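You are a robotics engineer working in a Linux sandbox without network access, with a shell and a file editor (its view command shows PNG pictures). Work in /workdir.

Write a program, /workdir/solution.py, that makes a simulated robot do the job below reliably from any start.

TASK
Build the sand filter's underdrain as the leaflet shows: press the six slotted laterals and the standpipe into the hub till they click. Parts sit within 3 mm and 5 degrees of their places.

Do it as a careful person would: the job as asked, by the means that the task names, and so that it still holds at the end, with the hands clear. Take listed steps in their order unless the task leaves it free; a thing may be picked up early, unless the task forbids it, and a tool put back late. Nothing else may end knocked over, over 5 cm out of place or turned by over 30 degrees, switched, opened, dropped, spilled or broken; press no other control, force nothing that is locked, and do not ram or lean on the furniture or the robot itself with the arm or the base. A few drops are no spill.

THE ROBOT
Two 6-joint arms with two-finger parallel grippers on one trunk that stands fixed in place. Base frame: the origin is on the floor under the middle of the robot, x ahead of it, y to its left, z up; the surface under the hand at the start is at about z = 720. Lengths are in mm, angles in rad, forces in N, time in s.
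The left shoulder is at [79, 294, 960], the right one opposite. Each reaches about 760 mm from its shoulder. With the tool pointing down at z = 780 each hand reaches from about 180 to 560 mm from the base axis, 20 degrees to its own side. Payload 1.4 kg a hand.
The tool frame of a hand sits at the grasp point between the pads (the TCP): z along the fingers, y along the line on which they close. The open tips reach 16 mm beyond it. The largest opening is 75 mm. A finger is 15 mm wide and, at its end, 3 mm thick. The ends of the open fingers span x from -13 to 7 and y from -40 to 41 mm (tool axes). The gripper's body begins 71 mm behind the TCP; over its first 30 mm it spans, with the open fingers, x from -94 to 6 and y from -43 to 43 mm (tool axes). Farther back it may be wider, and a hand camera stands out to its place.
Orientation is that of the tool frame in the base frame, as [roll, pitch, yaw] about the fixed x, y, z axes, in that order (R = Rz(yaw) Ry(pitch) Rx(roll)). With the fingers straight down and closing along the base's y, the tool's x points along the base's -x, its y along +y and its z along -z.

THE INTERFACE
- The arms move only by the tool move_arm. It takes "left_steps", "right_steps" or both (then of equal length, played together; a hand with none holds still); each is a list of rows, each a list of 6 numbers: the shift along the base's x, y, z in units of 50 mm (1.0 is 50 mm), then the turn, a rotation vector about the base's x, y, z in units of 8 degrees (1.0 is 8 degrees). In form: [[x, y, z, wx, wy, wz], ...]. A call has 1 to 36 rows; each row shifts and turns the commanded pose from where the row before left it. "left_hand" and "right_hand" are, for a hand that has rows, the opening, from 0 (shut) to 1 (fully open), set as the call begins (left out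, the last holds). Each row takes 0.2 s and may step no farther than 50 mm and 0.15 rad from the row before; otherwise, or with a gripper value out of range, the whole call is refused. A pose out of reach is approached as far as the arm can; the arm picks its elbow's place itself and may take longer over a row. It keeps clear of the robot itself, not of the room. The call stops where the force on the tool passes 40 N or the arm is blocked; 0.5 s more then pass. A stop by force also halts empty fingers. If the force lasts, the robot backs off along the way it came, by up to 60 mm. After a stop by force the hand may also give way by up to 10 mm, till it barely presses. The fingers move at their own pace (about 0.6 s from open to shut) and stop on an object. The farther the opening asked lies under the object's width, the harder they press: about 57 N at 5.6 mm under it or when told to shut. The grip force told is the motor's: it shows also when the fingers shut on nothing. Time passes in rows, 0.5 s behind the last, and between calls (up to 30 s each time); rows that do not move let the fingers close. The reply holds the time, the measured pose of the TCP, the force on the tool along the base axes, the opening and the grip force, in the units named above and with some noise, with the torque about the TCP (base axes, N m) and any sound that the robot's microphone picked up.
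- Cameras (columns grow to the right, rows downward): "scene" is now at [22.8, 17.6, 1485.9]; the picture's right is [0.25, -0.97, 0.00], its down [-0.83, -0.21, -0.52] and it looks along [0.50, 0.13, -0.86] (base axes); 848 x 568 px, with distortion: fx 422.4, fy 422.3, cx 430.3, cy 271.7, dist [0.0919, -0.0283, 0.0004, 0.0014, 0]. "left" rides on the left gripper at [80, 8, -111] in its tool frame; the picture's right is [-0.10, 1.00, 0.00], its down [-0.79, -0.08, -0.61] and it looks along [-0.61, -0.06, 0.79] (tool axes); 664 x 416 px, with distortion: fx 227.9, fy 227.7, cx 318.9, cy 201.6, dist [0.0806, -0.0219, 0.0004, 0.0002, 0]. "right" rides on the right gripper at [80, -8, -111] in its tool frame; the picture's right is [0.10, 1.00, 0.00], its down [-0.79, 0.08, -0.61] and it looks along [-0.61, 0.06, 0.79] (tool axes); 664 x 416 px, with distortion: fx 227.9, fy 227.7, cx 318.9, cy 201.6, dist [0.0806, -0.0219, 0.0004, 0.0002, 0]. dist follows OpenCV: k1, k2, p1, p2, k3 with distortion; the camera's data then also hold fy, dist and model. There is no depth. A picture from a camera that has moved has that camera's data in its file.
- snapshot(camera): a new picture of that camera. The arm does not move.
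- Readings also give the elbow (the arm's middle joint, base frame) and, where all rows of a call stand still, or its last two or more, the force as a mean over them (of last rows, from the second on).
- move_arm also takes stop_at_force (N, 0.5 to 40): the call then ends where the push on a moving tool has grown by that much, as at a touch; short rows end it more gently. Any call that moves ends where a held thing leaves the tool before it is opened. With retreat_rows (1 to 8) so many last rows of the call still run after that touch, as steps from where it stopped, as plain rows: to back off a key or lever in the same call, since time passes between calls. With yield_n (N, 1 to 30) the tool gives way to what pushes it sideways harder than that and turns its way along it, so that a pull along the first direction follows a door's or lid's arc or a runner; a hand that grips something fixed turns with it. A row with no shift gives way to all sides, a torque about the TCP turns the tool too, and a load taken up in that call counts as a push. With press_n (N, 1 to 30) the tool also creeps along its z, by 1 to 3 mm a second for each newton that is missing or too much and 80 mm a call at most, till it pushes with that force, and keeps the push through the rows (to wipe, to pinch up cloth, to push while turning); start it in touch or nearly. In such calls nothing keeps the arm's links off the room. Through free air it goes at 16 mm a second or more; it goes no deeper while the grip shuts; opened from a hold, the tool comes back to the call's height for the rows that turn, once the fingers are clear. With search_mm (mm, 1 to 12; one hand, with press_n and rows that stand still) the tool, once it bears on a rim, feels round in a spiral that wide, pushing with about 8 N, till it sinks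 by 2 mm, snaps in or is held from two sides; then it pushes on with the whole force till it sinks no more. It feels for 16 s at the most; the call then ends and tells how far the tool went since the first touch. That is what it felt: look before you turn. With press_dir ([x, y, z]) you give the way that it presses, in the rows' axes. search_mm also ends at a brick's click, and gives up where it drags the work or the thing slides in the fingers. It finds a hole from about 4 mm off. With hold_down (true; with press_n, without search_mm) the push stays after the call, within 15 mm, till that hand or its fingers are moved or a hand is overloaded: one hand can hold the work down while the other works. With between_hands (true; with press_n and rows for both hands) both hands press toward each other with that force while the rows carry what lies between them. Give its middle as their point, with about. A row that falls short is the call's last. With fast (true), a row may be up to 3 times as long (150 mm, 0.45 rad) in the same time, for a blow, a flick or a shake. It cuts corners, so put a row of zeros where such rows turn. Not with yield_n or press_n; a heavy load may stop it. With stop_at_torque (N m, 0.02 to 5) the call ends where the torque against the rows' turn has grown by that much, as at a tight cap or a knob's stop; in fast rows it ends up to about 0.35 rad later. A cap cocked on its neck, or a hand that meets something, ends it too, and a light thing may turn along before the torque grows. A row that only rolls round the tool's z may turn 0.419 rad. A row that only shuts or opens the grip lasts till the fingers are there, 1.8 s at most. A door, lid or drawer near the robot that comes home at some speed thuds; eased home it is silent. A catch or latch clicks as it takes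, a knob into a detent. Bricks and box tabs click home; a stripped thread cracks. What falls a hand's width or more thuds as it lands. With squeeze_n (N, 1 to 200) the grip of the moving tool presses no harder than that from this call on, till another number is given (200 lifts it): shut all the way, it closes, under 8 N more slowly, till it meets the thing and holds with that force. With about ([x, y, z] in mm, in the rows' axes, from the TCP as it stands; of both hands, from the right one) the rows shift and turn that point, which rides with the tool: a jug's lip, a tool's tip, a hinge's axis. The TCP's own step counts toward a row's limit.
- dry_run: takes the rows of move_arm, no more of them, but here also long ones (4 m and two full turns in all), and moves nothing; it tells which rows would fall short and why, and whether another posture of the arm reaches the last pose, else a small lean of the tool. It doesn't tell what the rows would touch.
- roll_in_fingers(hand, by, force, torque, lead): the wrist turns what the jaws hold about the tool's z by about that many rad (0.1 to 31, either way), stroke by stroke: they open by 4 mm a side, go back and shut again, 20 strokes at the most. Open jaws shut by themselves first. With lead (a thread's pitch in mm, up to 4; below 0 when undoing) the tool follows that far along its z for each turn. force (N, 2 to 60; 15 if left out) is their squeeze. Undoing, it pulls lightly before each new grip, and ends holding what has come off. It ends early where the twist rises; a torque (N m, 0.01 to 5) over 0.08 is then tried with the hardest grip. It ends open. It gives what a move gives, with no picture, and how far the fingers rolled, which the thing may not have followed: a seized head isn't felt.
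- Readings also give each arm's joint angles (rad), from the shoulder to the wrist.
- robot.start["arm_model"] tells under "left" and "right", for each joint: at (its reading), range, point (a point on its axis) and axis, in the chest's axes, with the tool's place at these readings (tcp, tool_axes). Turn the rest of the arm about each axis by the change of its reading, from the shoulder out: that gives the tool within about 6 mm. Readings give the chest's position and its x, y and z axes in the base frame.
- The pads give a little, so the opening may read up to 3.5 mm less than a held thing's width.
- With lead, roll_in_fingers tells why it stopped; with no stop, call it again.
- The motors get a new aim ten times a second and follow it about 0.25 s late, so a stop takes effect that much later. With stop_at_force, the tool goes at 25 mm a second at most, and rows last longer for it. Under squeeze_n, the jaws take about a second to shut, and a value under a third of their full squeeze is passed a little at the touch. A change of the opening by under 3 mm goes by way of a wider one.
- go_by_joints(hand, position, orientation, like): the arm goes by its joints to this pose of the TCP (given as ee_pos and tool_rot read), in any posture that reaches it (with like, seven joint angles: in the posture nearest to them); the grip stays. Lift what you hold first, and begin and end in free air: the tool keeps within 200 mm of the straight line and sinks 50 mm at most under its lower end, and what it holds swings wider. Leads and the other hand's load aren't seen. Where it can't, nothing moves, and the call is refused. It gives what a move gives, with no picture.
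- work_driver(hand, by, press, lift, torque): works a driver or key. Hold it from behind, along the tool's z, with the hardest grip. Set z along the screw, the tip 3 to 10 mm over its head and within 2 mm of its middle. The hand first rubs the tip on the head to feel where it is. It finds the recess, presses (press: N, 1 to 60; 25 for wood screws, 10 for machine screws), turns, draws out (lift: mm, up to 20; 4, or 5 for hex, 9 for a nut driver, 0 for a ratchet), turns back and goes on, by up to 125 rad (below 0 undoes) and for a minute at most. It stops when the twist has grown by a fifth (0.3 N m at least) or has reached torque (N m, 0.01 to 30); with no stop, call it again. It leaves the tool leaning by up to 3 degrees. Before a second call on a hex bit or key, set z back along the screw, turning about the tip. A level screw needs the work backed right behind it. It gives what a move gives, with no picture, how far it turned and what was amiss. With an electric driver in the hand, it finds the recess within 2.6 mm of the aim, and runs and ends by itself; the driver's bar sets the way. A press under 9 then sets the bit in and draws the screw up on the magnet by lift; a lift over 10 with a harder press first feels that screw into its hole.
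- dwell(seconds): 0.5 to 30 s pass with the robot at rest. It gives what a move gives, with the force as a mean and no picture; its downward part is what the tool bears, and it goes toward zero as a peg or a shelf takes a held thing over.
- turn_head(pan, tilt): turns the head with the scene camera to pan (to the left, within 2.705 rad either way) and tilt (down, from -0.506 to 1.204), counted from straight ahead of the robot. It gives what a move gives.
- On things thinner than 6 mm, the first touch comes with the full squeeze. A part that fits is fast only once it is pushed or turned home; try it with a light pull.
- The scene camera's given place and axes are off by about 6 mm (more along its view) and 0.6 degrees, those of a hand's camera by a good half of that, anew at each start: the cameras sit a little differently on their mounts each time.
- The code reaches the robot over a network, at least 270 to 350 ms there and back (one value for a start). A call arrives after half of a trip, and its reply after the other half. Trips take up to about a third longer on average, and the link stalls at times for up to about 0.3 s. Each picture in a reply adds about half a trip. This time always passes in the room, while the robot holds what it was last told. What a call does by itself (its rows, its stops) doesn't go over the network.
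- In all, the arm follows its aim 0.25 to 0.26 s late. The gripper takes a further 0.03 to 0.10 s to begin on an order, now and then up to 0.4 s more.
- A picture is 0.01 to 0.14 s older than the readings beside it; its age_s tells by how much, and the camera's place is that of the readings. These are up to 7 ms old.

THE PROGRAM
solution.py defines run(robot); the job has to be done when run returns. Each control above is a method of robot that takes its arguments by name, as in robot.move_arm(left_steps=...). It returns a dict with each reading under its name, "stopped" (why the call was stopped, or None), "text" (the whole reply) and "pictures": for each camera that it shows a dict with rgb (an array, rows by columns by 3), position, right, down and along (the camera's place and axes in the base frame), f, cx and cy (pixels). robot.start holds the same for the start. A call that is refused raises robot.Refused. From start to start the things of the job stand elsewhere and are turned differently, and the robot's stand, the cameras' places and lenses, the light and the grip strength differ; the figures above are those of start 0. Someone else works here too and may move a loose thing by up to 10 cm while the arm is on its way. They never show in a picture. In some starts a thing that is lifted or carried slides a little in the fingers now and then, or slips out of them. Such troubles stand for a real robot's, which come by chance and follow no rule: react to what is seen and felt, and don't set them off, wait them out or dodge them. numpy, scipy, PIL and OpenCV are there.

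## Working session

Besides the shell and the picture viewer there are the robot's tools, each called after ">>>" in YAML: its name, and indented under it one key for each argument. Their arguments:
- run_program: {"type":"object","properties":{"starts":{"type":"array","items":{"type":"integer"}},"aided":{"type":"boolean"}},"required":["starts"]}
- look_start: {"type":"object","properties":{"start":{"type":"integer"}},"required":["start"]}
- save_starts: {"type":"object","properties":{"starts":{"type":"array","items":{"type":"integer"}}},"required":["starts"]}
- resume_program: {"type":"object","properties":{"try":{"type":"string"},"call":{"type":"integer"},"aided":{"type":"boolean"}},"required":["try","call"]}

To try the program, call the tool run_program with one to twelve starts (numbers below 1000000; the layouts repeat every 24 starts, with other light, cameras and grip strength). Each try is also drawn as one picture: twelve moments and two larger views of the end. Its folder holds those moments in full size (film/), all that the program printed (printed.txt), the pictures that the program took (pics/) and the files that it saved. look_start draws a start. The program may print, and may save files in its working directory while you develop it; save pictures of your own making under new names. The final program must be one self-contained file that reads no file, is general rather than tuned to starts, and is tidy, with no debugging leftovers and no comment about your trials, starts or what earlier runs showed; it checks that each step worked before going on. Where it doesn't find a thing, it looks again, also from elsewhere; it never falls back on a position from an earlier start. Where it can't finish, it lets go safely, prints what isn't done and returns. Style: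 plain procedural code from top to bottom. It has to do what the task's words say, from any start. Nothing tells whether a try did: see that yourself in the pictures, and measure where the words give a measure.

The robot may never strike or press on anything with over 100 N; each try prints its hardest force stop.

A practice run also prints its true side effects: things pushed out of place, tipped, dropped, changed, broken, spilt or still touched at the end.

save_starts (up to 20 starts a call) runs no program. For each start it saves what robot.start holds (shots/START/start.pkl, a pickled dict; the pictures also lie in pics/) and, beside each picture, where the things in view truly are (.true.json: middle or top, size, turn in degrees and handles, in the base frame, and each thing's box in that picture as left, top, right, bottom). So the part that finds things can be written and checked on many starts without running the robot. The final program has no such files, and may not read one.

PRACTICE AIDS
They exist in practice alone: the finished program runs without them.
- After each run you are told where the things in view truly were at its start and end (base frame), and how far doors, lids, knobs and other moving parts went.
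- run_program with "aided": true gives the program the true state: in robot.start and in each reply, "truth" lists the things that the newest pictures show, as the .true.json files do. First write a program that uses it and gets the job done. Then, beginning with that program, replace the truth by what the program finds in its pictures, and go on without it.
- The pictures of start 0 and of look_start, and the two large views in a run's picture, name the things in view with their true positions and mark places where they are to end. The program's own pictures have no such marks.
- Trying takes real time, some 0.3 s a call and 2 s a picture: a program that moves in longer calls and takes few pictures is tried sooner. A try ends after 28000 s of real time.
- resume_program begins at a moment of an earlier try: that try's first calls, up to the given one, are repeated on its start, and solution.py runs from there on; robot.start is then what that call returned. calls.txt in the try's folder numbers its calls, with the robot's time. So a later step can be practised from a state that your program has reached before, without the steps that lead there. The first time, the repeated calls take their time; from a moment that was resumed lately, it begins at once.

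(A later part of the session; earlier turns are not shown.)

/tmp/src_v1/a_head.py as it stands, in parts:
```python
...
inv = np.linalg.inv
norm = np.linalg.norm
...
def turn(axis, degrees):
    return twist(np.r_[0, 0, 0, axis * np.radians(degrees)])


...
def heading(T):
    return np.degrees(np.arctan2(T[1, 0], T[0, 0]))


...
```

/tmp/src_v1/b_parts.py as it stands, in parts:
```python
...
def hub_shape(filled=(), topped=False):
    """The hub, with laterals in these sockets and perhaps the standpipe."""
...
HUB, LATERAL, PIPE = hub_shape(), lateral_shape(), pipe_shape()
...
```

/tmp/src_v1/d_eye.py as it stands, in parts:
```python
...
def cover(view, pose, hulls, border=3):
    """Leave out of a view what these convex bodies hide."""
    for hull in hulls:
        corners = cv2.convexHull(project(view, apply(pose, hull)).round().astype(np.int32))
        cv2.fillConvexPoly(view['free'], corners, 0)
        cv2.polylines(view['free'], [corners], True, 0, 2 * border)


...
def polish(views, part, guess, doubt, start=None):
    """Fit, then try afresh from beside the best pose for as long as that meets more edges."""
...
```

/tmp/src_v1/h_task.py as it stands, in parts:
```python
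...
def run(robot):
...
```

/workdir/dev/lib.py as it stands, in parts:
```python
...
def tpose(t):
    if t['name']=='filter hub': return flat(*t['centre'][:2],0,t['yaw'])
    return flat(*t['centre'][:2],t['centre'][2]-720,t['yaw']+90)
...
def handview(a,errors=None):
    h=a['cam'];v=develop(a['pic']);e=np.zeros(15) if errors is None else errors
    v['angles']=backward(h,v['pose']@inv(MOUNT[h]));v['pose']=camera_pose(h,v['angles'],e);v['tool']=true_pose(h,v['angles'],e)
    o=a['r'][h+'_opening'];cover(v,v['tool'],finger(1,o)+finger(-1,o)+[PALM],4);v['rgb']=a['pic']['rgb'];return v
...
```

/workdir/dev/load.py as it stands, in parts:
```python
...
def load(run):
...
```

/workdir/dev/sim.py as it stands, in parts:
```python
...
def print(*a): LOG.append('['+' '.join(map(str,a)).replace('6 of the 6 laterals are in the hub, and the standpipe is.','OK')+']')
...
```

```bash
cd /workdir && cat src/h_task.py; cat dev/hook.py dev/rep.py dev/lib.py dev/edit.py
```

```text
# ---------------------------------------------------------------- the job

def ready(*hands):
    """Whether these hands are calibrated; those that are not, are calibrated now instead."""
    new = [hand for hand in hands if not ARM[hand]['calibrated']]
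    for hand in new:
        park(OTHER[hand])
        calibrate(hand)
    return not new


def carry(thing, goals):
    """Move a thing to the first of the goals that a hand can take it to; tells if there is one."""
    plan = plan_carry(thing, goals)
    if plan and ready(plan[0]):
        hand, spin, grip, goal = plan
        pick(hand, thing, spin, grip)
        put_down(hand, goal @ grip)
    return bool(plan)


def clear_a_lateral():
    """Lay a lateral that cannot be gripped, or else the one most in the way, at its own side."""
    loose = sorted((t for t in STATE['things'] if t['part'] is LATERAL), key=lambda t: t['pose'][1, 3])
    jobs = [(t, 'right' if i < len(loose) / 2 else 'left') for i, t in enumerate(loose)]
    jobs.sort(key=lambda job: (bool(holds(job[1], job[0], LATERAL_GRIPS)), norm(job[0]['pose'][:2, 3] - WORK)))
    for thing, hand in jobs:
        places = free_places(thing, (420, 330 * SIDE[hand]), -SIDE[hand] * np.array([0, 30, 60, 85, -30]))
        if carry(thing, (T for T in places if leeway(hand, T @ LATERAL_GRIPS[0]) > 0.15)):
            return
    raise Trouble('there is no way to fit the next laterals')


def sight_hub(hand, socket):
    """The hub's pose as a hand sees it past the lateral that it holds, over the table if it can."""
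    hub, grip = STATE['hub'], ARM[hand]['grip']
    heights = ground(16, [ARM[h]['held'] for h in ARM])
    poses = [hub['pose'] @ SOCKETS[socket] @ shift(ahead, -aside * SIDE[hand], up) @ grip
             for ahead in (-10, -50) for aside in (85, -85, 60, -60) for up in (60, 85)]
    poses = [T for T in poses if leeway(hand, T) > 0.03 and headroom(heights, body(hand), T) > 15]
    if not poses:
        raise Trouble(f'the {hand} hand cannot look at the hub')
    travel(hand, max(poses, key=lambda T: on_table(T[:3, 3])))
    view = look(hand)
    cover(view, view['tool'] @ inv(grip), LATERAL['hulls'], 6)
    return sight(view, hub, 20)


def sight_grip(hand):
    """See how the lateral sits in the fingers now."""
    view = look(hand)
    pose, quality = polish([view], LATERAL, view['tool'] @ inv(ARM[hand]['grip']), (10, 1.5, 4, 0.1, 5, 1.5))
    if quality < 0.45:
        raise Trouble(f'the lateral is not as it should be in the {hand} hand')
    ARM[hand]['grip'] = inv(pose) @ view['tool']


def line_up(hand, seat):
    """Bring the held lateral's spigot before its socket."""
    travel(hand, seat @ shift(-52, 0, 3) @ ARM[hand]['grip'])
    sight_grip(hand)
    goal = seat @ shift(-25) @ ARM[hand]['grip']
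    if leeway(hand, goal) < -0.02 or headroom(ground(0, STATE['things']), body(hand), goal) < 1:
        raise Trouble(f'the lateral has turned too far in the {hand} hand')
    creep(hand, goal, 7)


def depth(seats):
    """How far the held parts are short of their seats, together."""
    return -sum((inv(seat) @ held_pose(h))[0, 3] for h, seat in seats.items())


def press(seats, loose):
    """Lead the loose parts into their sockets, then press harder and harder till they click."""
    def goals(short):
        return {h: seat @ shift(-short * (h in loose)) @ ARM[h]['grip'] for h, seat in seats.items()}

    STATE['clicks'] = 0
    spigot = ARM[loose[0]]['held']['part']['spigot']
    for short in (spigot + 2, spigot - 4):
        nudge(goals(short))
    for _ in range(8):
        home = STATE['clicks'] and depth(seats) < 7
        if home and STATE['clicks'] >= len(loose) or apart(*(forward(h, ARM[h]['aim']) for h in ARM)) < 120:
            break
        nudge(goals(depth(seats) / len(loose) - 3), {h: 1.5 * seat[:3, 0] for h, seat in seats.items()})
        if home:
            break
    home = STATE['clicks'] and depth(seats) < 7
    relax(seats)
    return home


def draw_back(seats, way):
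    """Pull the hands back from their seats; gives how far they came, together."""
    before = depth(seats)
    slide({h: shift(*-way * seat[:3, 0]) @ where(h) for h, seat in seats.items()}, 4)
    return depth(seats) - before


def back_out():
    """After a press that failed, see whose lateral has stayed in the hub, and draw the others clear."""
    seats = {h: seat for h, seat in STATE.pop('seats').items() if ARM[h]['held']}
    homes = {h: ARM[h].pop('home') for h in seats}
    draw_back(seats, 14)
    hub = sight(look('scene'), STATE['hub'], 45, SCENE_DOUBT)
    loose = [h for h in seats if min(apart(held_pose(h), hub @ socket) for socket in SOCKETS) > 12]
    for hand in loose:
        ARM[hand]['home'] = homes[hand]
        draw_back({hand: seats[hand]}, 30)
    for hand in set(seats) - set(loose):
        slide({hand: seats[hand] @ ARM[hand]['grip']}, 4)
    return loose


def fit_pair(plan):
    """Press two laterals into opposite sockets, each backing the other, and try them by a pull."""
    hub, loose = STATE['hub'], [h for h in ARM if plan[h][1]]
    for hand in sorted(ARM, key=lambda h: h not in loose):
        socket, thing, spin, grip = plan[hand]
        pick(hand, thing or dict(part=LATERAL, pose=hub['pose'] @ SOCKETS[socket]), spin, grip)
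        if not thing:
            ARM[hand]['home'] = None
    for _ in range(4):
        seats = {h: sight_hub(h, plan[h][0]) @ SOCKETS[plan[h][0]] if h in loose else held_pose(h) for h in ARM}
        for hand in loose:
            seats[hand] = seats[hand] @ shift(z=1.5)
            line_up(hand, seats[hand])
        STATE['seats'] = seats
        if press(seats, loose) and draw_back(seats, 14) < 10:
            del STATE['seats']
            break
        loose = back_out()
        if not loose:
            break
    else:
        raise Trouble('the pair of laterals does not click home')
    relax(ARM)
    for hand in ARM:
        ARM[hand]['home'] = None


def sight_pipe(hand, count):
    """The poses of the hub and of the standpipe that the other hand holds over it."""
    other, hub = OTHER[hand], STATE['hub']
    heights = ground(35, [ARM[other]['held']], [apply(where(other), body(other))])
    poses = viewpoints(hand, hub['pose'][:3, 3] + 65 * Z, [(-20, y, 105) for y in (-110, 110)],
                       (20, 35, 50), (0,), heights)
    poses = [T for T in poses if (T - hub['pose'])[1, 3] * SIDE[hand] > 20]
    if not poses:
        raise Trouble('the standpipe cannot be looked at')
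    views, pipe = [], held_pose(other)
    for _ in range(count):
        seen = [view['angles'] for view in views]
        travel(hand, unlike(hand, poses, seen) if seen else max(poses, key=lambda T: leeway(hand, T)), 0)
        views.append(look(hand))
        cover(views[-1], where(other), [hand_points(PIPE['width'])], 8)
    rough = seek(views[-1], PIPE, pipe, 25, (10, 10, 10, 0.1, 6, 6))[0]
    pipe, quality = polish(views, PIPE, rough, (10, 10, 10, 0.1, 6, 6))
    if quality < 0.4:
        raise Trouble('the standpipe is not as it should be in the fingers')
    for view in views:
        cover(view, pipe, PIPE['hulls'], 2)
    return polish(views, hub['part'], sight(views[-1], hub, 20), (10, 10, 4, 1, 1, 5))[0], pipe


def fit_pipe(thing, hand, spin, grip, swing):
    """Stand the pipe over the hub, line it up as the other hand sees it, and press it home."""
    pick(hand, thing, spin, grip)
    seat = STATE['hub']['pose'] @ turn(Z, swing) @ TOP_SOCKET
    for _ in range(5):
        travel(hand, shift(z=50) @ seat @ ARM[hand]['grip'])
        hub, pipe = sight_pipe(OTHER[hand], 2)
        ARM[hand]['grip'] = inv(pipe) @ where(hand)
        seat = hub @ turn(Z, swing) @ TOP_SOCKET
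        if norm(apply(inv(seat) @ pipe, np.array([99 * X, -99 * X]))[:, 1:], axis=1).max() > 15:
            continue
        creep(hand, shift(z=29) @ seat @ ARM[hand]['grip'], 7)
        if press({hand: seat}, [hand]):
            ARM[hand]['home'] = None
            return
        draw_back({hand: seat}, 35)
    raise Trouble('the standpipe does not click home')


def next_step():
    """Do what the leaflet asks next, or make room for it."""
    hub, pipes = STATE['hub'], [t for t in STATE['things'] if t['part'] is PIPE]
    if open_pairs():
        plan = plan_pair()
        if plan and ready(*ARM):
            fit_pair(plan)
        elif not plan and not carry(hub, hub_places()):
            clear_a_lateral()
    elif not pipes:
        raise Trouble('the standpipe is not to be seen')
    elif plan := pipe_grip(pipes[0]):
        if ready(*ARM):
            fit_pipe(pipes[0], *plan)
    else:
        places = free_places(pipes[0], (420, -300), (90, 45, 135, 0, 180))
        if not carry(pipes[0], (T for T in places if pipe_grip(dict(part=PIPE, pose=T)))):
            raise Trouble('there is no way to fit the standpipe')


def let_go():
    """Put back the loose parts that the hands hold, open the hands and park them."""
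    if 'seats' in STATE:
        back_out()
    for hand in ARM:
        if ARM[hand]['held'] and ARM[hand].get('home') is not None:
            put_down(hand, ARM[hand]['home'])
        elif ARM[hand]['held'] or abs(opening(hand) - 70) > 24 and apart(where(hand), PARK[hand]) > 40:
            release(hand)
    for hand in ARM:
        park(hand)


def run(robot):
    STATE.clear()
    STATE.update(robot=robot, reply=robot.start, clicks=0, things=[], rests=[], clutter=np.zeros(SIZE, np.float32))
    for hand in ARM:
        ARM[hand].update(errors=np.zeros(15), way=np.zeros(6), aim=motor_angles(hand), held=None, home=None,
                         calibrated=False, adrift=False)
    troubles = 0
    for _ in range(30):
        try:
            let_go()
            survey()
            part = STATE['hub']['part']
            if (len(part['filled']) == 6 and part['topped']) or troubles > 9:
                break
            next_step()
        except (Trouble, robot.Refused) as trouble:
            print('Trouble:', trouble)
            troubles += 1
    part = STATE['hub']['part'] if 'hub' in STATE else HUB
    print(f"{len(part['filled'])} of the 6 laterals are in the hub, and the standpipe is{'' if part['topped'] else ' not'}.")


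# ================= DEV HOOK
import pickle as _pk, time as _tm, traceback as _tb
np.set_printoptions(precision=1, suppress=True, linewidth=200)
_L = dict(calls=[], looks=[], fits=[], truth=None, n=0)
_NAMES = {'filter hub': 'hub', 'slotted lateral': 'lateral', 'standpipe': 'standpipe'}
class _Proxy:
    def __init__(s, r): s._r = r; s.start = r.start; s.Refused = r.Refused
    def __getattr__(s, name):
        f = getattr(s._r, name)
        def g(**kw):
            r = f(**kw); _L['n'] += 1
            if r.get('truth') is not None: _L['truth'] = r['truth']
            _L['calls'].append((name, kw, {k: v for k, v in r.items() if k != 'pictures'}, {h: {k: v for k, v in ARM[h].items() if k != 'held'} for h in ARM}))
            if name == 'snapshot':
                _L['looks'].append(dict(n=_L['n'], cam=kw['camera'], pic=dict(r['pictures'][kw['camera']]), truth=r.get('truth'), r={k: v for k, v in STATE['reply'].items() if k != 'pictures'},
                                        arm={h: {k: v for k, v in ARM[h].items() if k != 'held'} for h in ARM}))
            if r.get('heard'): _p('   heard', r['heard'])
            if r.get('stopped'): _p('   STOPPED', r['stopped'])
            return r
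        return g
def _p(*a): print(f"[{_L['n']:3d} {STATE['reply'].get('t', 0):5.0f}]", *a)
def _things():
    t = _L['truth']
    return [] if t is None else (t['things'] if isinstance(t, dict) else t)
def _vs(name, pose):
    ts = [t for t in _things() if _NAMES.get(t['name']) == name]
    if not ts: return ''
    c = pose[:3, 3] + (29 * Z if name == 'hub' else 0)
    t = min(ts, key=lambda t: norm(c - t['centre']))
    dy = wrap(heading(pose) - t['yaw'], 60) if name == 'hub' else wrap(heading(pose) - t['yaw'] - 90, 360)
    return f"err {c - t['centre']} yaw {dy:.1f} ttilt {t['tilt']}"
def _ps(T): return f"{T[:3, 3]} h{heading(T):.0f} p{np.degrees(np.arcsin(T[2, 0])):.1f}"
def _wrap(name, before=None, after=None):
    f = globals()[name]
    def g(*a, **k):
        t0 = _tm.process_time()
        if before: before(*a, **k)
        r = f(*a, **k)
        if after: after(r, _tm.process_time() - t0, *a, **k)
        return r
    globals()[name] = g
def _polished(r, dt, views, part, guess, doubt, start=None):
    _L['q'] = r[1]; _L['fits'].append((_L['n'], part['name'], part.get('filled'), r[0], r[1], guess, [v['pose'] for v in views]))
_wrap('polish', None, _polished)
_wrap('survey', None, lambda r, dt: _p(f'survey {dt:.1f}s', STATE['hub']['part']['filled'], STATE['hub']['part']['topped'], len(STATE['things']), 'hub', _ps(STATE['hub']['pose']), _vs('hub', STATE['hub']['pose'])))
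_wrap('sight', None, lambda r, dt, v, t, *a: 'tool' in v and _p('  sight', t['part']['name'], f"q{_L['q']:.2f} moved {r[:3, 3] - t['pose'][:3, 3]}", _vs(t['part']['name'], r)))
_wrap('calibrate', lambda h: _p('calibrate', h), lambda r, dt, h: _p('  errors', ARM[h]['errors'] * np.repeat([1000, 1, 1000], [6, 6, 3])))
_wrap('pick', lambda h, t, s, g: _p('pick', h, t['part']['name'], _ps(t['pose']), 'spin', s, 'grip', untwist(g)[:3]), lambda r, dt, h, *a: _p('  opening', opening(h)))
_wrap('creep', None, lambda r, dt, h, g, *a: _p('  creep', h, (where(h) - g)[:3, 3]))
_wrap('nudge', None, lambda r, dt, *a: _L.get('seats') and _p('    ', _seatinfo(_L['seats'])))
_wrap('back_out', None, lambda r, dt: _p('  back_out', r, f"q{_L['q']:.2f}"))
_wrap('put_down', lambda h, g: _p('put_down', h, _ps(g)))
_wrap('sight_grip', lambda h: _L.update(g0=ARM[h]['grip']), lambda r, dt, h: _p('  grip', h, f"q{_L['q']:.2f}", untwist(_L['g0'] @ inv(ARM[h]['grip'])) * np.repeat([1, 57.3], 3), _vs('lateral', where(h) @ inv(ARM[h]['grip']))))
def _tip(h): return 60 if ARM[h]['held']['part'] is LATERAL else 99
def _seatinfo(seats): return ' '.join(f"{h[0]} {untwist(shift(-_tip(h)) @ inv(s) @ held_pose(h) @ shift(_tip(h))) * np.repeat([1, 57.3], 3)} F{np.array(STATE['reply'][h + '_wrist_force']) @ s[:3, :3]}" for h, s in seats.items())
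_wrap('press', lambda s, f: (_L.update(seats=s), _p('press', _seatinfo(s))), lambda r, dt, s, f: (_L.update(seats=None), _p('  pressed', r, STATE['clicks'], f'depth {depth(s):.1f}')))
_wrap('draw_back', None, lambda r, dt, s, w: _p(f'  draw_back {w} -> {r:.1f}'))
_wrap('sight_pipe', None, lambda r, dt, *a: _p('  sight_pipe hub', _vs('hub', r[0]), 'pipe', _vs('standpipe', r[1]), 'rel', r[1][:3, 3] + 99 * r[1][:3, 0] - r[0][:3, 3], 'axis', r[1][:3, 0] * 57.3, 'q', [round(f[4], 2) for f in _L['fits'][-3:]]))
_wrap('fit_pipe', lambda t, h, s, g, sw: _p('fit_pipe', h, s, sw))
_run = run
def run(robot):
    _L.update(calls=[], looks=[], fits=[], truth=robot.start.get('truth'), n=0)
    try:
        _run(_Proxy(robot))
    except Exception:
        print(_tb.format_exc())
    _p('END')
    _pk.dump(_L, open('log.pkl', 'wb'))
# compact report of runs: python rep.py 016 [017 ...]
import sys,glob,re
for pre in sys.argv[1:]:
  for d in sorted(glob.glob(f'/workdir/runs/{pre}*')):
    L=open(d+'/printed.txt').read().split('\n');out=[]
    for l in L:
        m=re.match(r'\[\s*(\d+)\s+\d+\] (.*)',l);n,t=(m[1],m[2].strip()) if m else ('',l)
        if t.startswith('survey'): mm=re.match(r'survey (\S+) \((.*?)\) (\w+) (\d)',t);k=len(re.findall(r'\d',mm[2]));tot=k+(mm[3]=='True')+int(mm[4]);out.append(f"S{k}{'T'*(mm[3]=='True')}"+('' if tot==8 else f'(!{tot}@{n})'))
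        elif t.startswith('pick'): out.append(t.split()[1][0]+':'+t.split()[2][:3])
        elif t.startswith('calibrate'): out.append('cal')
        elif t.startswith('put_down'): out.append('put')
        elif t.startswith('pressed'): out.append(f"<{t[8]}{t.split()[2]} {t.split()[-1]}>")
        elif t.startswith('back_out'): out.append(t+'@'+n)
        elif t.startswith('heard') and not set(t.replace(',','').split())<={'heard','snap'}: out.append(t.upper()+'@'+n)
        elif t.startswith('STOPPED'): out.append(t+'@'+n)
        elif not m and t: out.append('{'+t+'}')
    print(d.split('/')[-1],' '.join(out).replace('{6 of the 6 laterals are in the hub, and the standpipe is.}','OK'))
import pickle,json,glob,sys,time
for _f in [f[:-3] for f in sorted(__import__('os').listdir('/workdir/src'))]: exec(compile(open(f'/workdir/src/{_f}.py').read(),_f+'.py','exec'))
np.set_printoptions(precision=2,suppress=True,linewidth=200)
for _h in ARM: ARM[_h].update(errors=np.zeros(15),way=np.zeros(6),held=None)
NAMES={'filter hub':HUB,'slotted lateral':LATERAL,'standpipe':PIPE}
def tpose(t):
    if t['name']=='filter hub': return flat(*t['centre'][:2],0,t['yaw'])
    return flat(*t['centre'][:2],t['centre'][2]-720,t['yaw']+90)
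def overlay(rgb,view,items,s=3,size=(400,330),flip=True):
    uv=[]
    for part,pose in items:
        shows,P,n,way,st=match_edges(view,part,pose,1.5);uv.append(project(view,apply(pose,P))[shows])
    uv=np.vstack(uv)
    c=(uv.min(0)+uv.max(0))/2 if len(uv) else np.array([320,200]);k=-s if flip else s
    A=np.array([[k,0,size[0]/2-k*c[0]],[0,k,size[1]/2-k*c[1]]],float)
    im=(255*(rgb/255.)**.7).astype('uint8');im[...,1]=np.where(view['free']>.5,im[...,1],im[...,1]*.85)
    im=cv2.warpAffine(im,A,size,flags=cv2.INTER_CUBIC)
    for p in uv: cv2.circle(im,tuple(int(round(x)) for x in A@[*p,1]),1,(255,0,0),-1)
    return im
def sheet(tiles,fn='/tmp/a.png',cols=4):
    tiles=list(tiles)
    while len(tiles)%cols: tiles.append(tiles[0]*0)
    cv2.imwrite(fn,np.vstack([np.hstack(tiles[i:i+cols]) for i in range(0,len(tiles),cols)])[...,::-1])
# arm errors known from earlier bundle fits (dev only)
KNOWN={(22,'left'):([16,4,-3,-14,4,-55],[-7,2,-2]),(22,'right'):([9,18,-9,43,69,-21],[8,5,-1]),(7,'left'):([3,0,2,22,4,95],[6,-1,-2]),(7,'right'):([-8,6,3,-8,18,36],[-2,-1,-3]),(8,'left'):([14,7,-3,-38,24,25],[-9,-2,1]),(8,'right'):([-7,3,-5,-15,-7,13],[-5,-4,-7])}
def handview(a,errors=None):
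    h=a['cam'];v=develop(a['pic']);e=np.zeros(15) if errors is None else errors
    v['angles']=backward(h,v['pose']@inv(MOUNT[h]));v['pose']=camera_pose(h,v['angles'],e);v['tool']=true_pose(h,v['angles'],e)
    o=a['r'][h+'_opening'];cover(v,v['tool'],finger(1,o)+finger(-1,o)+[PALM],4);v['rgb']=a['pic']['rgb'];return v
def known(s,h): o,b=KNOWN[s,h];return np.r_[np.array(o)*1e-3,b,np.zeros(6)]
def multi(views,part,guess,doubt,r=6):
    best=None
    for d in itertools.product((0,-r,r),(0,-r,r),(0,-r,r)):
        if np.count_nonzero(d)>2: continue
        p,q=fit(views,part,shift(*d)@guess,doubt,(6,4,3,2,1.5,1.5))
        if best is None or q>best[1]:best=p,q
    return best
def refit(make,vals,free,data,rounds=5,width=1.5):
    """data: list of [view,pose]"""
    for it in range(rounds):
        part=make(**vals);n=len(free);A=np.eye(n)*1.;b=np.zeros(n);Q=[]
        parts=[make(**{**vals,k:vals[k]+.02}) for k in free]
        for d in data:
            v=d[0];d[1],q=fit([v],part,d[1],(10,10,10,5 if part is not None and make is hub_shape else 10,5,5),(width,width));pose=d[1];Q.append(q)
            shows,P,nn,way,st=match_edges(v,part,pose,width);eye=apply(inv(pose),v['pose'][:3,3])
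            u0=project(v,apply(pose,P))
            try: Jd=np.array([((project(v,apply(pose,outline(p,eye)[:,:3]))-u0)*nn).sum(1)/.02 for p in parts]).T
            except ValueError: continue
            pr=np.diag([.1]*3+[.001]*3);Jp=np.array([((project(v,apply(pose@twist(x),P))-u0)*nn).sum(1) for x in pr]).T/pr.diagonal()
            w=shows*np.clip((st-1.5)/6,0,1)/(1+(way/(.4*width))**2)
            H=Jp.T@(Jp*w[:,None])+np.diag([.01]*3+[100]*3);C=Jd.T@(Jp*w[:,None])
            A+=Jd.T@(Jd*w[:,None])-C@np.linalg.solve(H,C.T);b+=Jd.T@(w*way)-C@np.linalg.solve(H,Jp.T@(w*way))
        s=np.linalg.solve(A,b)
        for k,x in zip(free,s): vals[k]=float(round(vals[k]+x,3))
        print(round(np.mean(Q),3),{k:round(vals[k],2) for k in free})
    return vals
def sub(f,*pairs):
    s=open('/workdir/src/'+f).read()
    for a,b in zip(pairs[::2],pairs[1::2]):
        assert a in s,(f,a); s=s.replace(a,b)
    open('/workdir/src/'+f,'w').write(s)
def swap(f,start,end,new):
    s=open('/workdir/src/'+f).read();i=s.index(start);j=s.index(end,i+1) if end else len(s)
    open('/workdir/src/'+f,'w').write(s[:i]+new+s[j:])
```

```bash
cd /workdir && ls runs && python dev/rep.py 015 016 && cat dev/a1.py dev/a3.py dev/a4.py dev/a6.py && head -90 runs/016*start1*/printed.txt 2>/dev/null | cut -c1-220
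```

```text
003_start6
004_start22
005_start22
006_start22
006_start7
006_start8
007_start22
008_start22
009_start22
010_start3
011_start0
012_start0
013_start0
014_start0
015_start0
016_start1
016_start2
016_start3
016_start5
016_start6
016_start7
015_start0 S0 cal S0 l:hub put S0 cal S0 l:lat r:lat <T2 1.0> S2 l:lat r:lat <T2 0.4> S4 l:hub put S4 l:lat r:lat <T2 -1.7> S6 r:sta <T1 4.3> S6T OK
016_start1 S0 cal cal S0 l:lat r:lat <T1 13.1> back_out ['right'] q0.72@104 <00 11.0> {Traceback (most recent call last):} {  File "solution.py", line 1263, in run} {    _run(_Proxy(robot))} {    ~~~~^^^^^^^^^^^^^^^} {  File "solution.py", line 1192, in run} {    next_step()} {    ~~~~~~~~~^^} {  File "solution.py", line 1151, in next_step} {    fit_pair(plan)} {    ~~~~~~~~^^^^^^} {  File "solution.py", line 1092, in fit_pair} {    loose = back_out()} {  File "solution.py", line 1237, in g} {    r = f(*a, **k)} {  File "solution.py", line 1063, in back_out} {    homes = {h: ARM[h].pop('home') for h in seats}} {                ~~~~~~~~~~^^^^^^^^} {KeyError: 'home'}
016_start2 S0 cal {Trouble: the sightings of the hub from the left hand do not agree} S0 cal {Trouble: the sightings of the hub from the left hand do not agree} S0 cal S0 l:hub put S0 cal S0 l:lat r:lat <T2 2.4> S2 l:hub put S2 l:lat r:lat <T2 -2.2> S4 l:hub put S4 l:lat r:lat <T2 -0.9> S6 r:sta <T1 2.9> S6T OK
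016_start3 S0 cal S0 cal S0 l:hub {Trouble: the left hand has not got the hub} {Trouble: the hub is not where it was} {Trouble: the hub is not where it was} {Trouble: the hub is not where it was} S0 l:lat {Trouble: the lateral is not where it was} S0 l:lat {Trouble: the lateral is not where it was} S0 l:lat {Trouble: the lateral is not where it was} S0 l:lat {Trouble: the lateral is not where it was} {Trouble: the hub is not where it was} {Trouble: the hub is not where it was} {Trouble: the hub is not where it was} S0 {0 of the 6 laterals are in the hub, and the standpipe is not.}
016_start5 S0 cal S0 l:hub put S0 cal S0 l:lat r:lat <T2 3.4> S2 l:hub put {Trouble: the left hand does not get to its place} put {Trouble: the left hand does not get to its place} put {Trouble: the left hand does not get to its place} put {Trouble: the left hand does not get to its place} put {Trouble: the left hand does not get to its place} put {Trouble: the left hand does not get to its place} put {Trouble: the left hand does not get to its place} put {Trouble: the left hand does not get to its place} put {Trouble: the left hand does not get to its place} put {Trouble: the left hand does not get to its place} put {Trouble: the left hand does not get to its place} put {Trouble: the left hand does not get to its place} put {Trouble: the left hand does not get to its place} put {Trouble: the left hand does not get to its place} put {Trouble: the left hand does not get to its place} put {Trouble: the left hand does not get to its place} put {Trouble: the left hand does not get to its place} put {Trouble: the left hand does not get to its place} put {Trouble: the left hand does not get to its place} put {Trouble: the left hand does not get to its place} put {Trouble: the left hand does not get to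 its place} put {Trouble: the left hand does not get to its place} put S2 {2 of the 6 laterals are in the hub, and the standpipe is not.}
016_start6 S0 cal S0 l:hub put S0 cal S0 l:lat r:lat <00 30.9> back_out ['left', 'right'] q0.67@123 <T1 13.9> back_out ['right'] q0.67@157 <T1 2.3> S2 l:hub put S2 l:lat r:lat <T2 0.0> S4 l:hub put S4 l:lat r:lat <T2 -1.1> S6 r:sta {Trouble: the right hand has no clear way} put S6 r:sta {Trouble: the right hand has no clear way} put S6 r:sta <T1 3.2> S6T OK
016_start7 S0 cal cal S0 l:lat r:lat <T2 1.7> S2 l:lat r:lat {Trouble: the right hand does not get to its place} put put S2 l:lat r:lat <T2 3.5> S4 l:hub put S4 l:lat r:lat <T1 10.0> back_out ['left'] q0.71@303 <00 11.3> {Traceback (most recent call last):} {  File "solution.py", line 1263, in run} {    _run(_Proxy(robot))} {    ~~~~^^^^^^^^^^^^^^^} {  File "solution.py", line 1192, in run} {    next_step()} {    ~~~~~~~~~^^} {  File "solution.py", line 1151, in next_step} {    fit_pair(plan)} {    ~~~~~~~~^^^^^^} {  File "solution.py", line 1092, in fit_pair} {    loose = back_out()} {  File "solution.py", line 1237, in g} {    r = f(*a, **k)} {  File "solution.py", line 1063, in back_out} {    homes = {h: ARM[h].pop('home') for h in seats}} {                ~~~~~~~~~~^^^^^^^^} {KeyError: 'home'}
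exec(open('lib.py').read())
L=pickle.load(open(f'../runs/{sys.argv[1]}/log.pkl','rb'))
np.set_printoptions(precision=1,suppress=True,linewidth=200)
def ma(r,h):
    j,s=r[h+'_joint angles'],-SIDE[h]; return np.array([s*j[0],j[1],j[3],j[4],s*(j[5]-np.pi/2),s*j[6]])
a,b=map(int,sys.argv[2:4]);last={}
for n,(name,kw,r,arm) in enumerate(L['calls'],1):
    if 'left_ee_pos' not in r: continue
    for h in ARM:
        q=ma(r,h);aim=arm[h]['aim']
        if a<=n<=b and h+'_steps' in kw:
            print(n,h[0],len(kw[h+'_steps']),'aim-q',((aim-q)*1e3).round().astype(int),'dq',((q-last[h][0])*1e3).round().astype(int),'daim',((aim-last[h][1])*1e3).round().astype(int),'way',arm[h]['way'].astype(int),'F',r[h+'_wrist_force'],r.get('heard') or '')
        last[h]=q,aim
exec(open('lib.py').read())
L=pickle.load(open(f'../runs/{sys.argv[1]}/log.pkl','rb'))
np.set_printoptions(precision=1,suppress=True,linewidth=200)
for a,b in eval(sys.argv[2]):
  for n,(name,kw,r,arm) in enumerate(L['calls'],1):
    if a<=n<=b and r.get('truth'):
        T=r['truth'];T=T['things'] if isinstance(T,dict) else T
        hub=[t for t in T if t['name']=='filter hub']
        if not hub: print(n,'nohub');continue
        hub=hub[0];s=f"{n} hub {hub['centre']} {hub['yaw']} t{hub['tilt']}"
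        for t in T:
            if t['name']=='slotted lateral' and norm(np.subtract(t['centre'],hub['centre']))<140:
                P=tpose(t);d=np.subtract(hub['centre'],t['centre']);k=round((t['yaw']+90-hub['yaw'])/60);ax=turn(Z,hub['yaw']+60*k)[:3,:3]
                s+=f" | {(-d@ax+[94,0,8])} y{wrap(t['yaw']+90-hub['yaw'],60):.0f} t{t['tilt']}"
        print(s,r.get('heard') or '')
  print()
exec(open('lib.py').read())
L=pickle.load(open(f'../runs/{sys.argv[1]}/log.pkl','rb'))
ns=eval(sys.argv[2]);tiles=[]
for a in L['looks']:
    if a['n'] in ns:
        rgb=a['pic']['rgb']
        if a['cam']=='scene':
            v=develop(a['pic']);c=project(v,np.array([[430,30,730.]]))[0].astype(int);im=cv2.resize(rgb[c[1]-85:c[1]+85,c[0]-150:c[0]+150],(600,340),interpolation=cv2.INTER_CUBIC)
        else: im=cv2.resize(rgb[::-1,::-1],(600,340))
        im=im.copy();cv2.putText(im,str(a['n']),(5,20),0,.7,(255,0,0),2);tiles.append(im)
sheet(tiles,cols=3)
exec(open('lib.py').read())
np.set_printoptions(precision=1,suppress=True,linewidth=200)
def ma(r,h):
    j,s=r[h+'_joint angles'],-SIDE[h]; return np.array([s*j[0],j[1],j[3],j[4],s*(j[5]-np.pi/2),s*j[6]])
rows=[]
for run in sorted(glob.glob('../runs/01[456]*')):
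  L=pickle.load(open(run+'/log.pkl','rb'));last={}
  for n,(name,kw,r,arm) in enumerate(L['calls'],1):
    if 'left_ee_pos' not in r: continue
    for h in ARM:
        q=ma(r,h);aim=arm[h]['aim']
        if h+'_steps' in kw and len(kw[h+'_steps'])>6 and h in last and norm(r[h+'_wrist_force'])<14:
            rows.append((run[-10:],h,n,q,aim-q,arm[h]['way'],forward(h,q)[:3,3]-r[h+'_ee_pos']))
        last[h]=q
pickle.dump(rows,open('/tmp/rows.pkl','wb'))
Q=np.array([r[3] for r in rows]);D=np.array([r[4] for r in rows])*1e3;Wy=np.array([r[5] for r in rows]);print(len(Q),'fk err',np.array([r[6] for r in rows]).std(0),np.array([r[6] for r in rows]).mean(0))
for j in (1,2,3):
  for w in (1,-1):
    print('joint',j,'way',w,end=': ')
    for lo,hi in ((.4,.7),(.7,1),(1,1.3),(1.3,1.6),(1.6,2),(2,2.4),(2.4,3)):
        m=(Wy[:,j]==w)&(Q[:,2]>=lo)&(Q[:,2]<hi)
        print(f"{D[m,j].mean():5.0f}±{D[m,j].std():2.0f}({m.sum():3d})" if m.sum() else ' '*13,end=' ')
    print()
for run in sorted({r[0] for r in rows}):
  for h in ARM:
    m=np.array([r[0]==run and r[1]==h for r in rows])
    print(run,h[0],' '.join(f"j{j} {np.median(D[m&(Wy[:,j]==1),j]):3.0f}/{np.median(D[m&(Wy[:,j]==-1),j]):3.0f}" for j in range(6)))
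[  4    12] survey 5.6s () False 8 hub [443.  -81.3 720. ] h34 p0.0 err [-2.  -7.3  0. ] yaw 0.1 ttilt 0
[  4    12] calibrate left
[  7    27]   sight hub q0.66 moved [  8.3 -12.2  18.4] err [  6.3 -19.5  18.4] yaw -2.0 ttilt 0
[ 10    34]   sight hub q0.65 moved [-0.4 -1.9  1.1] err [-2.4 -9.2  1.1] yaw 0.0 ttilt 0
[ 14    46]   sight hub q0.69 moved [ 1.8 -0.7 -5.3] err [-0.1 -7.9 -5.3] yaw -0.4 ttilt 0
[ 17    52]   sight hub q0.68 moved [-1.7 -0.7  0.4] err [-3.7 -7.9  0.4] yaw -0.1 ttilt 0
[ 20    58]   sight hub q0.66 moved [-2.1 -1.1  0.3] err [-4.  -8.3  0.3] yaw 0.1 ttilt 0
[ 23    67]   sight hub q0.66 moved [0.7 2.5 1.5] err [-1.2 -4.8  1.5] yaw 0.5 ttilt 0
[ 23    67]   errors [ 12.6  -0.1   0.   73.5  37.1 -53.6  13.    0.5  -3.1  -0.8  -3.2   1.1   0.4   0.3   0.2]
[ 24    76] calibrate right
[ 27    84]   sight hub q0.64 moved [10.8 21.2 10. ] err [ 8.8 13.9 10. ] yaw -1.2 ttilt 0
[ 30    91]   sight hub q0.67 moved [-3.7 -1.7  3.8] err [-5.7 -9.   3.8] yaw 0.6 ttilt 0
[ 34   102]   sight hub q0.69 moved [-4.9 -3.1 -4.1] err [ -6.9 -10.4  -4.1] yaw 0.2 ttilt 0
[ 37   109]   sight hub q0.63 moved [ 1.   2.6 -0.3] err [-1.  -4.7 -0.3] yaw -0.2 ttilt 0
[ 40   117]   sight hub q0.67 moved [1.8 0.2 1.2] err [-0.1 -7.1  1.2] yaw -0.5 ttilt 0
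[ 44   128]   sight hub q0.66 moved [ 1.4 -0.3 -0.7] err [-0.5 -7.5 -0.7] yaw -0.5 ttilt 0
[ 44   128]   errors [ -9.6  -2.3  29.9  21.3 -21.2 -14.   10.9  -8.7   2.9   1.8   0.1  -3.6   1.1  -6.4  -6.9]
[ 46   137] survey 4.2s () False 8 hub [443.  -81.2 720. ] h34 p0.0 err [-2.  -7.2  0. ] yaw 0.1 ttilt 0
[ 46   137] pick left lateral [490.6  62.2 734. ] h37 p0.0 spin 0 grip [-12.   0.   8.]
[ 49   150]   sight lateral q0.78 moved [-5.2 -1.4 -0.1] err [-4.6 -7.1 -0.1] yaw -0.5 ttilt 90
[ 52   153]   sight lateral q0.78 moved [-0.4  0.3 -1. ] err [-5.  -6.9 -1.1] yaw -0.5 ttilt 90
[ 57   161]   creep left [ 2.4 -1.4  1.4]
[ 58   163]   opening 23.8
[ 58   163] pick right lateral [ 484.  -211.6  734. ] h30 p0.0 spin 0 grip [-12.   0.   8.]
[ 61   170]   sight lateral q0.76 moved [-6.8 -0.8 -0.1] err [-4.8 -8.3 -0.1] yaw -0.4 ttilt 90
[ 64   173]   sight lateral q0.75 moved [ 0.1 -0.2 -0.1] err [-4.7 -8.6 -0.2] yaw -0.5 ttilt 90
[ 68   180]   creep right [ 0.4 -1.1 -0.6]
[ 69   182]   opening 23.8
[ 72   191]   sight hub q0.65 moved [-2.3  1.4 -1.7] err [-4.3 -5.8 -1.7] yaw -0.3 ttilt 0
[ 75   198]   sight hub q0.60 moved [ 1.3 -0.9 -2. ] err [-0.7 -8.1 -2. ] yaw -0.9 ttilt 0
[ 78   204]   grip left q0.80 [-1.3 -0.2 -1.3  0.   0.2 -0.2] err [-3.8 -5.  -1.5] yaw -0.2 ttilt 89
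[ 83   212]   creep left [-1.2  2.1 -0.5]
[ 86   216]   grip right q0.66 [ 0.4  0.2  1.2  0.  -0.2 -0.2] err [-4.1 -9.7 -0.4] yaw -0.9 ttilt 90
[ 91   224]   creep right [1.6 0.  0.7]
[ 91   224] press l [-26.1  -1.   -1.3  -0.3   0.2   0. ] F[-1.9 -3.6  1.9] r [-25.1  -1.9   0.7  -0.2  -0.   -0.2] F[-1.9  4.7  1. ]
[ 92   225]      l [-19.4   0.1   1.1  -0.2  -0.   -0.1] F[-3.5 -2.5  1.1] r [-18.1  -3.1   1.3  -0.4  -0.1  -0.3] F[-0.7  2.1  1.8]
[ 93   227]      l [-14.4  -3.2  -0.9  -0.6   0.2   0. ] F[-4.3 -4.3  2.3] r [-14.7  -1.2  -0.1  -0.1   0.3  -0.1] F[-1.6  3.3  1.8]
[ 94   228]      l [-6.9 -1.4  1.7 -0.  -0.2 -0.3] F[-2.4 -3.3  0.7] r [-9.4  1.3 -0.9  0.2  0.3  0.2] F[-1.6  4.2  3.8]
[ 95   228]    heard snap
[ 95   230]      l [-5.2  0.1  0.9 -0.  -0.3 -0. ] F[-7.2 -5.2  2.1] r [-6.9  1.6 -0.6  0.3  0.1 -0. ] F[-4.4  2.7  2.5]
[ 96   231]      l [-4.6 -0.   1.1 -0.4  0.   0. ] F[-10.4  -5.5   2.9] r [-5.5  0.5  0.1  0.3 -0.  -0.3] F[-6.2  4.9  4. ]
[ 97   233]      l [-3.9  1.1  1.8 -0.1 -0.1  0. ] F[-11.8  -4.8   3.3] r [-4.4  0.7  0.3  0.3 -0.2 -0.3] F[-10.1   4.    5. ]
[ 98   234]      l [-2.9  0.5  1.1 -0.1  0.1  0. ] F[-14.7  -5.1   3.2] r [-2.8  1.1  0.3  0.5 -0.1 -0.4] F[-11.6   6.1   5.4]
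[ 99   236]   pressed True 1 depth 13.1
[100   238]   draw_back 14 -> 27.3
[101   239]   draw_back 14 -> 26.4
[103   243]   draw_back 30 -> 30.4
[104   246]   back_out ['right'] q0.72
[107   251]   sight hub q0.61 moved [ 3.1  2.2 -1.5] err [-0.9 -7.  -1.5] yaw -0.9 ttilt 0
[110   256]   grip right q0.70 [ 0.  -0.2  0.   0.  -0.3 -0.2] err [-3.5 -9.3 -0.9] yaw -0.8 ttilt 90
[114   262]   creep right [-1.8 -0.4  0.5]
[114   262] press l [ 2.3 -0.2 -0.2  0.  -0.1 -0.1] F[-3.4 -3.7  1.2] r [-25.2   1.6   0.5   0.3   0.   -0.2] F[-0.6  5.1  2. ]
[115   264]      l [ 1.   0.3 -0.7  0.   0.1  0. ] F[0.5 0.4 1.9] r [-17.9   1.   -0.3   0.1  -0.    0.3] F[-1.5  4.9  2.3]
[116   265]      l [ 0.5 -0.3 -1.3 -0.   0.1  0. ] F[ 0.4 -0.2  1.2] r [-15.9   0.5  -0.9   0.5   0.2  -0.4] F[-2.   2.2  3.1]
[117   266]      l [ 0.4  0.6 -1.  -0.1 -0.   0.2] F[1.3 2.  1.3] r [-14.1  -0.3  -0.3   0.2   0.3  -0.2] F[-4.3  3.9  1.7]
[118   268]      l [ 1.5  0.  -0.3  0.  -0.2  0.1] F[1.  2.9 1.8] r [-12.5  -0.4  -0.1   0.2   0.2  -0.4] F[-6.7  2.5  2.9]
[119   269]      l [ 1.1  1.1 -0.1  0.2 -0.2  0.1] F[-1.5  2.3  2. ] r [-9.5 -1.1  0.1 -0.1  0.1 -0.1] F[-8.8  0.2  4.7]
[120   271]      l [ 1.1  1.1 -0.1  0.2 -0.2  0.1] F[-2.2  2.4  1.6] r [-7.6 -0.7  0.3 -0.   0.  -0.2] F[-10.5   1.7   6. ]
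[121   272]      l [ 1.6  1.7  0.5  0.3 -0.3  0.1] F[-4.7  2.7  2.5] r [-6.2 -1.8  0.7  0.1 -0.  -0.6] F[-13.7   1.4   6.4]
[122   274]   pressed 0 0 depth 11.0
Traceback (most recent call last):
  File "solution.py", line 1263, in run
    _run(_Proxy(robot))
    ~~~~^^^^^^^^^^^^^^^
  File "solution.py", line 1192, in run
    next_step()
    ~~~~~~~~~^^
  File "solution.py", line 1151, in next_step
    fit_pair(plan)
    ~~~~~~~~^^^^^^
  File "solution.py", line 1092, in fit_pair
    loose = back_out()
  File "solution.py", line 1237, in g
    r = f(*a, **k)
  File "solution.py", line 1063, in back_out
    homes = {h: ARM[h].pop('home') for h in seats}
                ~~~~~~~~~~^^^^^^^^
KeyError: 'home'

[122   274] END
```

```bash
cd /workdir/dev && nproc && cat > b1.py <<'EOF'
# collect hub/lateral sightings of the hand cameras, refit with loose priors -> /tmp/sight/<run>.pkl
exec(open('lib.py').read())
import os
from multiprocessing import Pool
os.makedirs('/tmp/sight',exist_ok=True)
def job(run):
    fn='/tmp/sight/'+run.split('/')[-1]+'.pkl'
    if os.path.exists(fn): return
    L=pickle.load(open(run+'/log.pkl','rb'));looks={a['n']:a for a in L['looks']};out=[]
    for n,name,filled,pose,q,guess,vs in L.get('fits',[]):
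        a=looks.get(n)
        if not a or a['cam']=='scene' or len(vs)>1 or not a['truth'] or q<.38: continue
        h=a['cam'];T=a['truth'];T=T['things'] if isinstance(T,dict) else T
        v=handview(a,a['arm'][h]['errors']);v['pose']=vs[0]
        held=a['r'][h+'_opening']<30 and a['r'][h+'_opening']>14
        if name=='hub':
            ts=[t for t in T if t['name']=='filter hub']
            if not ts or ts[0]['tilt']>0 or ts[0]['centre'][2]>750: continue
            if held: cover(v,v['tool']@inv(a['arm'][h]['grip']),LATERAL['hulls'],6)
            part=hub_shape(filled);p,qq=polish([v],part,pose,(15,15,15,5,5,8))
            tp=tpose(ts[0]);tp=tp@turn(Z,60*round((heading(p)-heading(tp))/60))
        elif name=='lateral' and not held:
            ts=[t for t in T if t['name']=='slotted lateral']
            if not ts: continue
            t=min(ts,key=lambda t:norm(pose[:3,3]-t['centre']));tp=tpose(t)
            p,qq=polish([v],LATERAL,pose,(15,15,15,.1,5,8))
        else: continue
        out.append(dict(n=n,h=h,name=name,q=v['angles'],way=a['arm'][h]['way'],seen=inv(v['pose'])@p,used=inv(v['pose'])@pose,true=tp,qual=qq,held=held,errors=a['arm'][h]['errors']))
    pickle.dump(out,open(fn,'wb'))
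    return run,len(out)
runs=[r for p in sys.argv[1:] for r in sorted(glob.glob(f'../runs/{p}*'))]
with Pool(4) as P: print(P.map(job,runs))
EOF
OMP_NUM_THREADS=1 OPENBLAS_NUM_THREADS=1 timeout 550 python b1.py 015 016
```

```text
2
[('../runs/015_start0', 35), ('../runs/016_start1', 19), ('../runs/016_start2', 46), ('../runs/016_start3', 14), ('../runs/016_start5', 22), ('../runs/016_start6', 40), ('../runs/016_start7', 38)]
```

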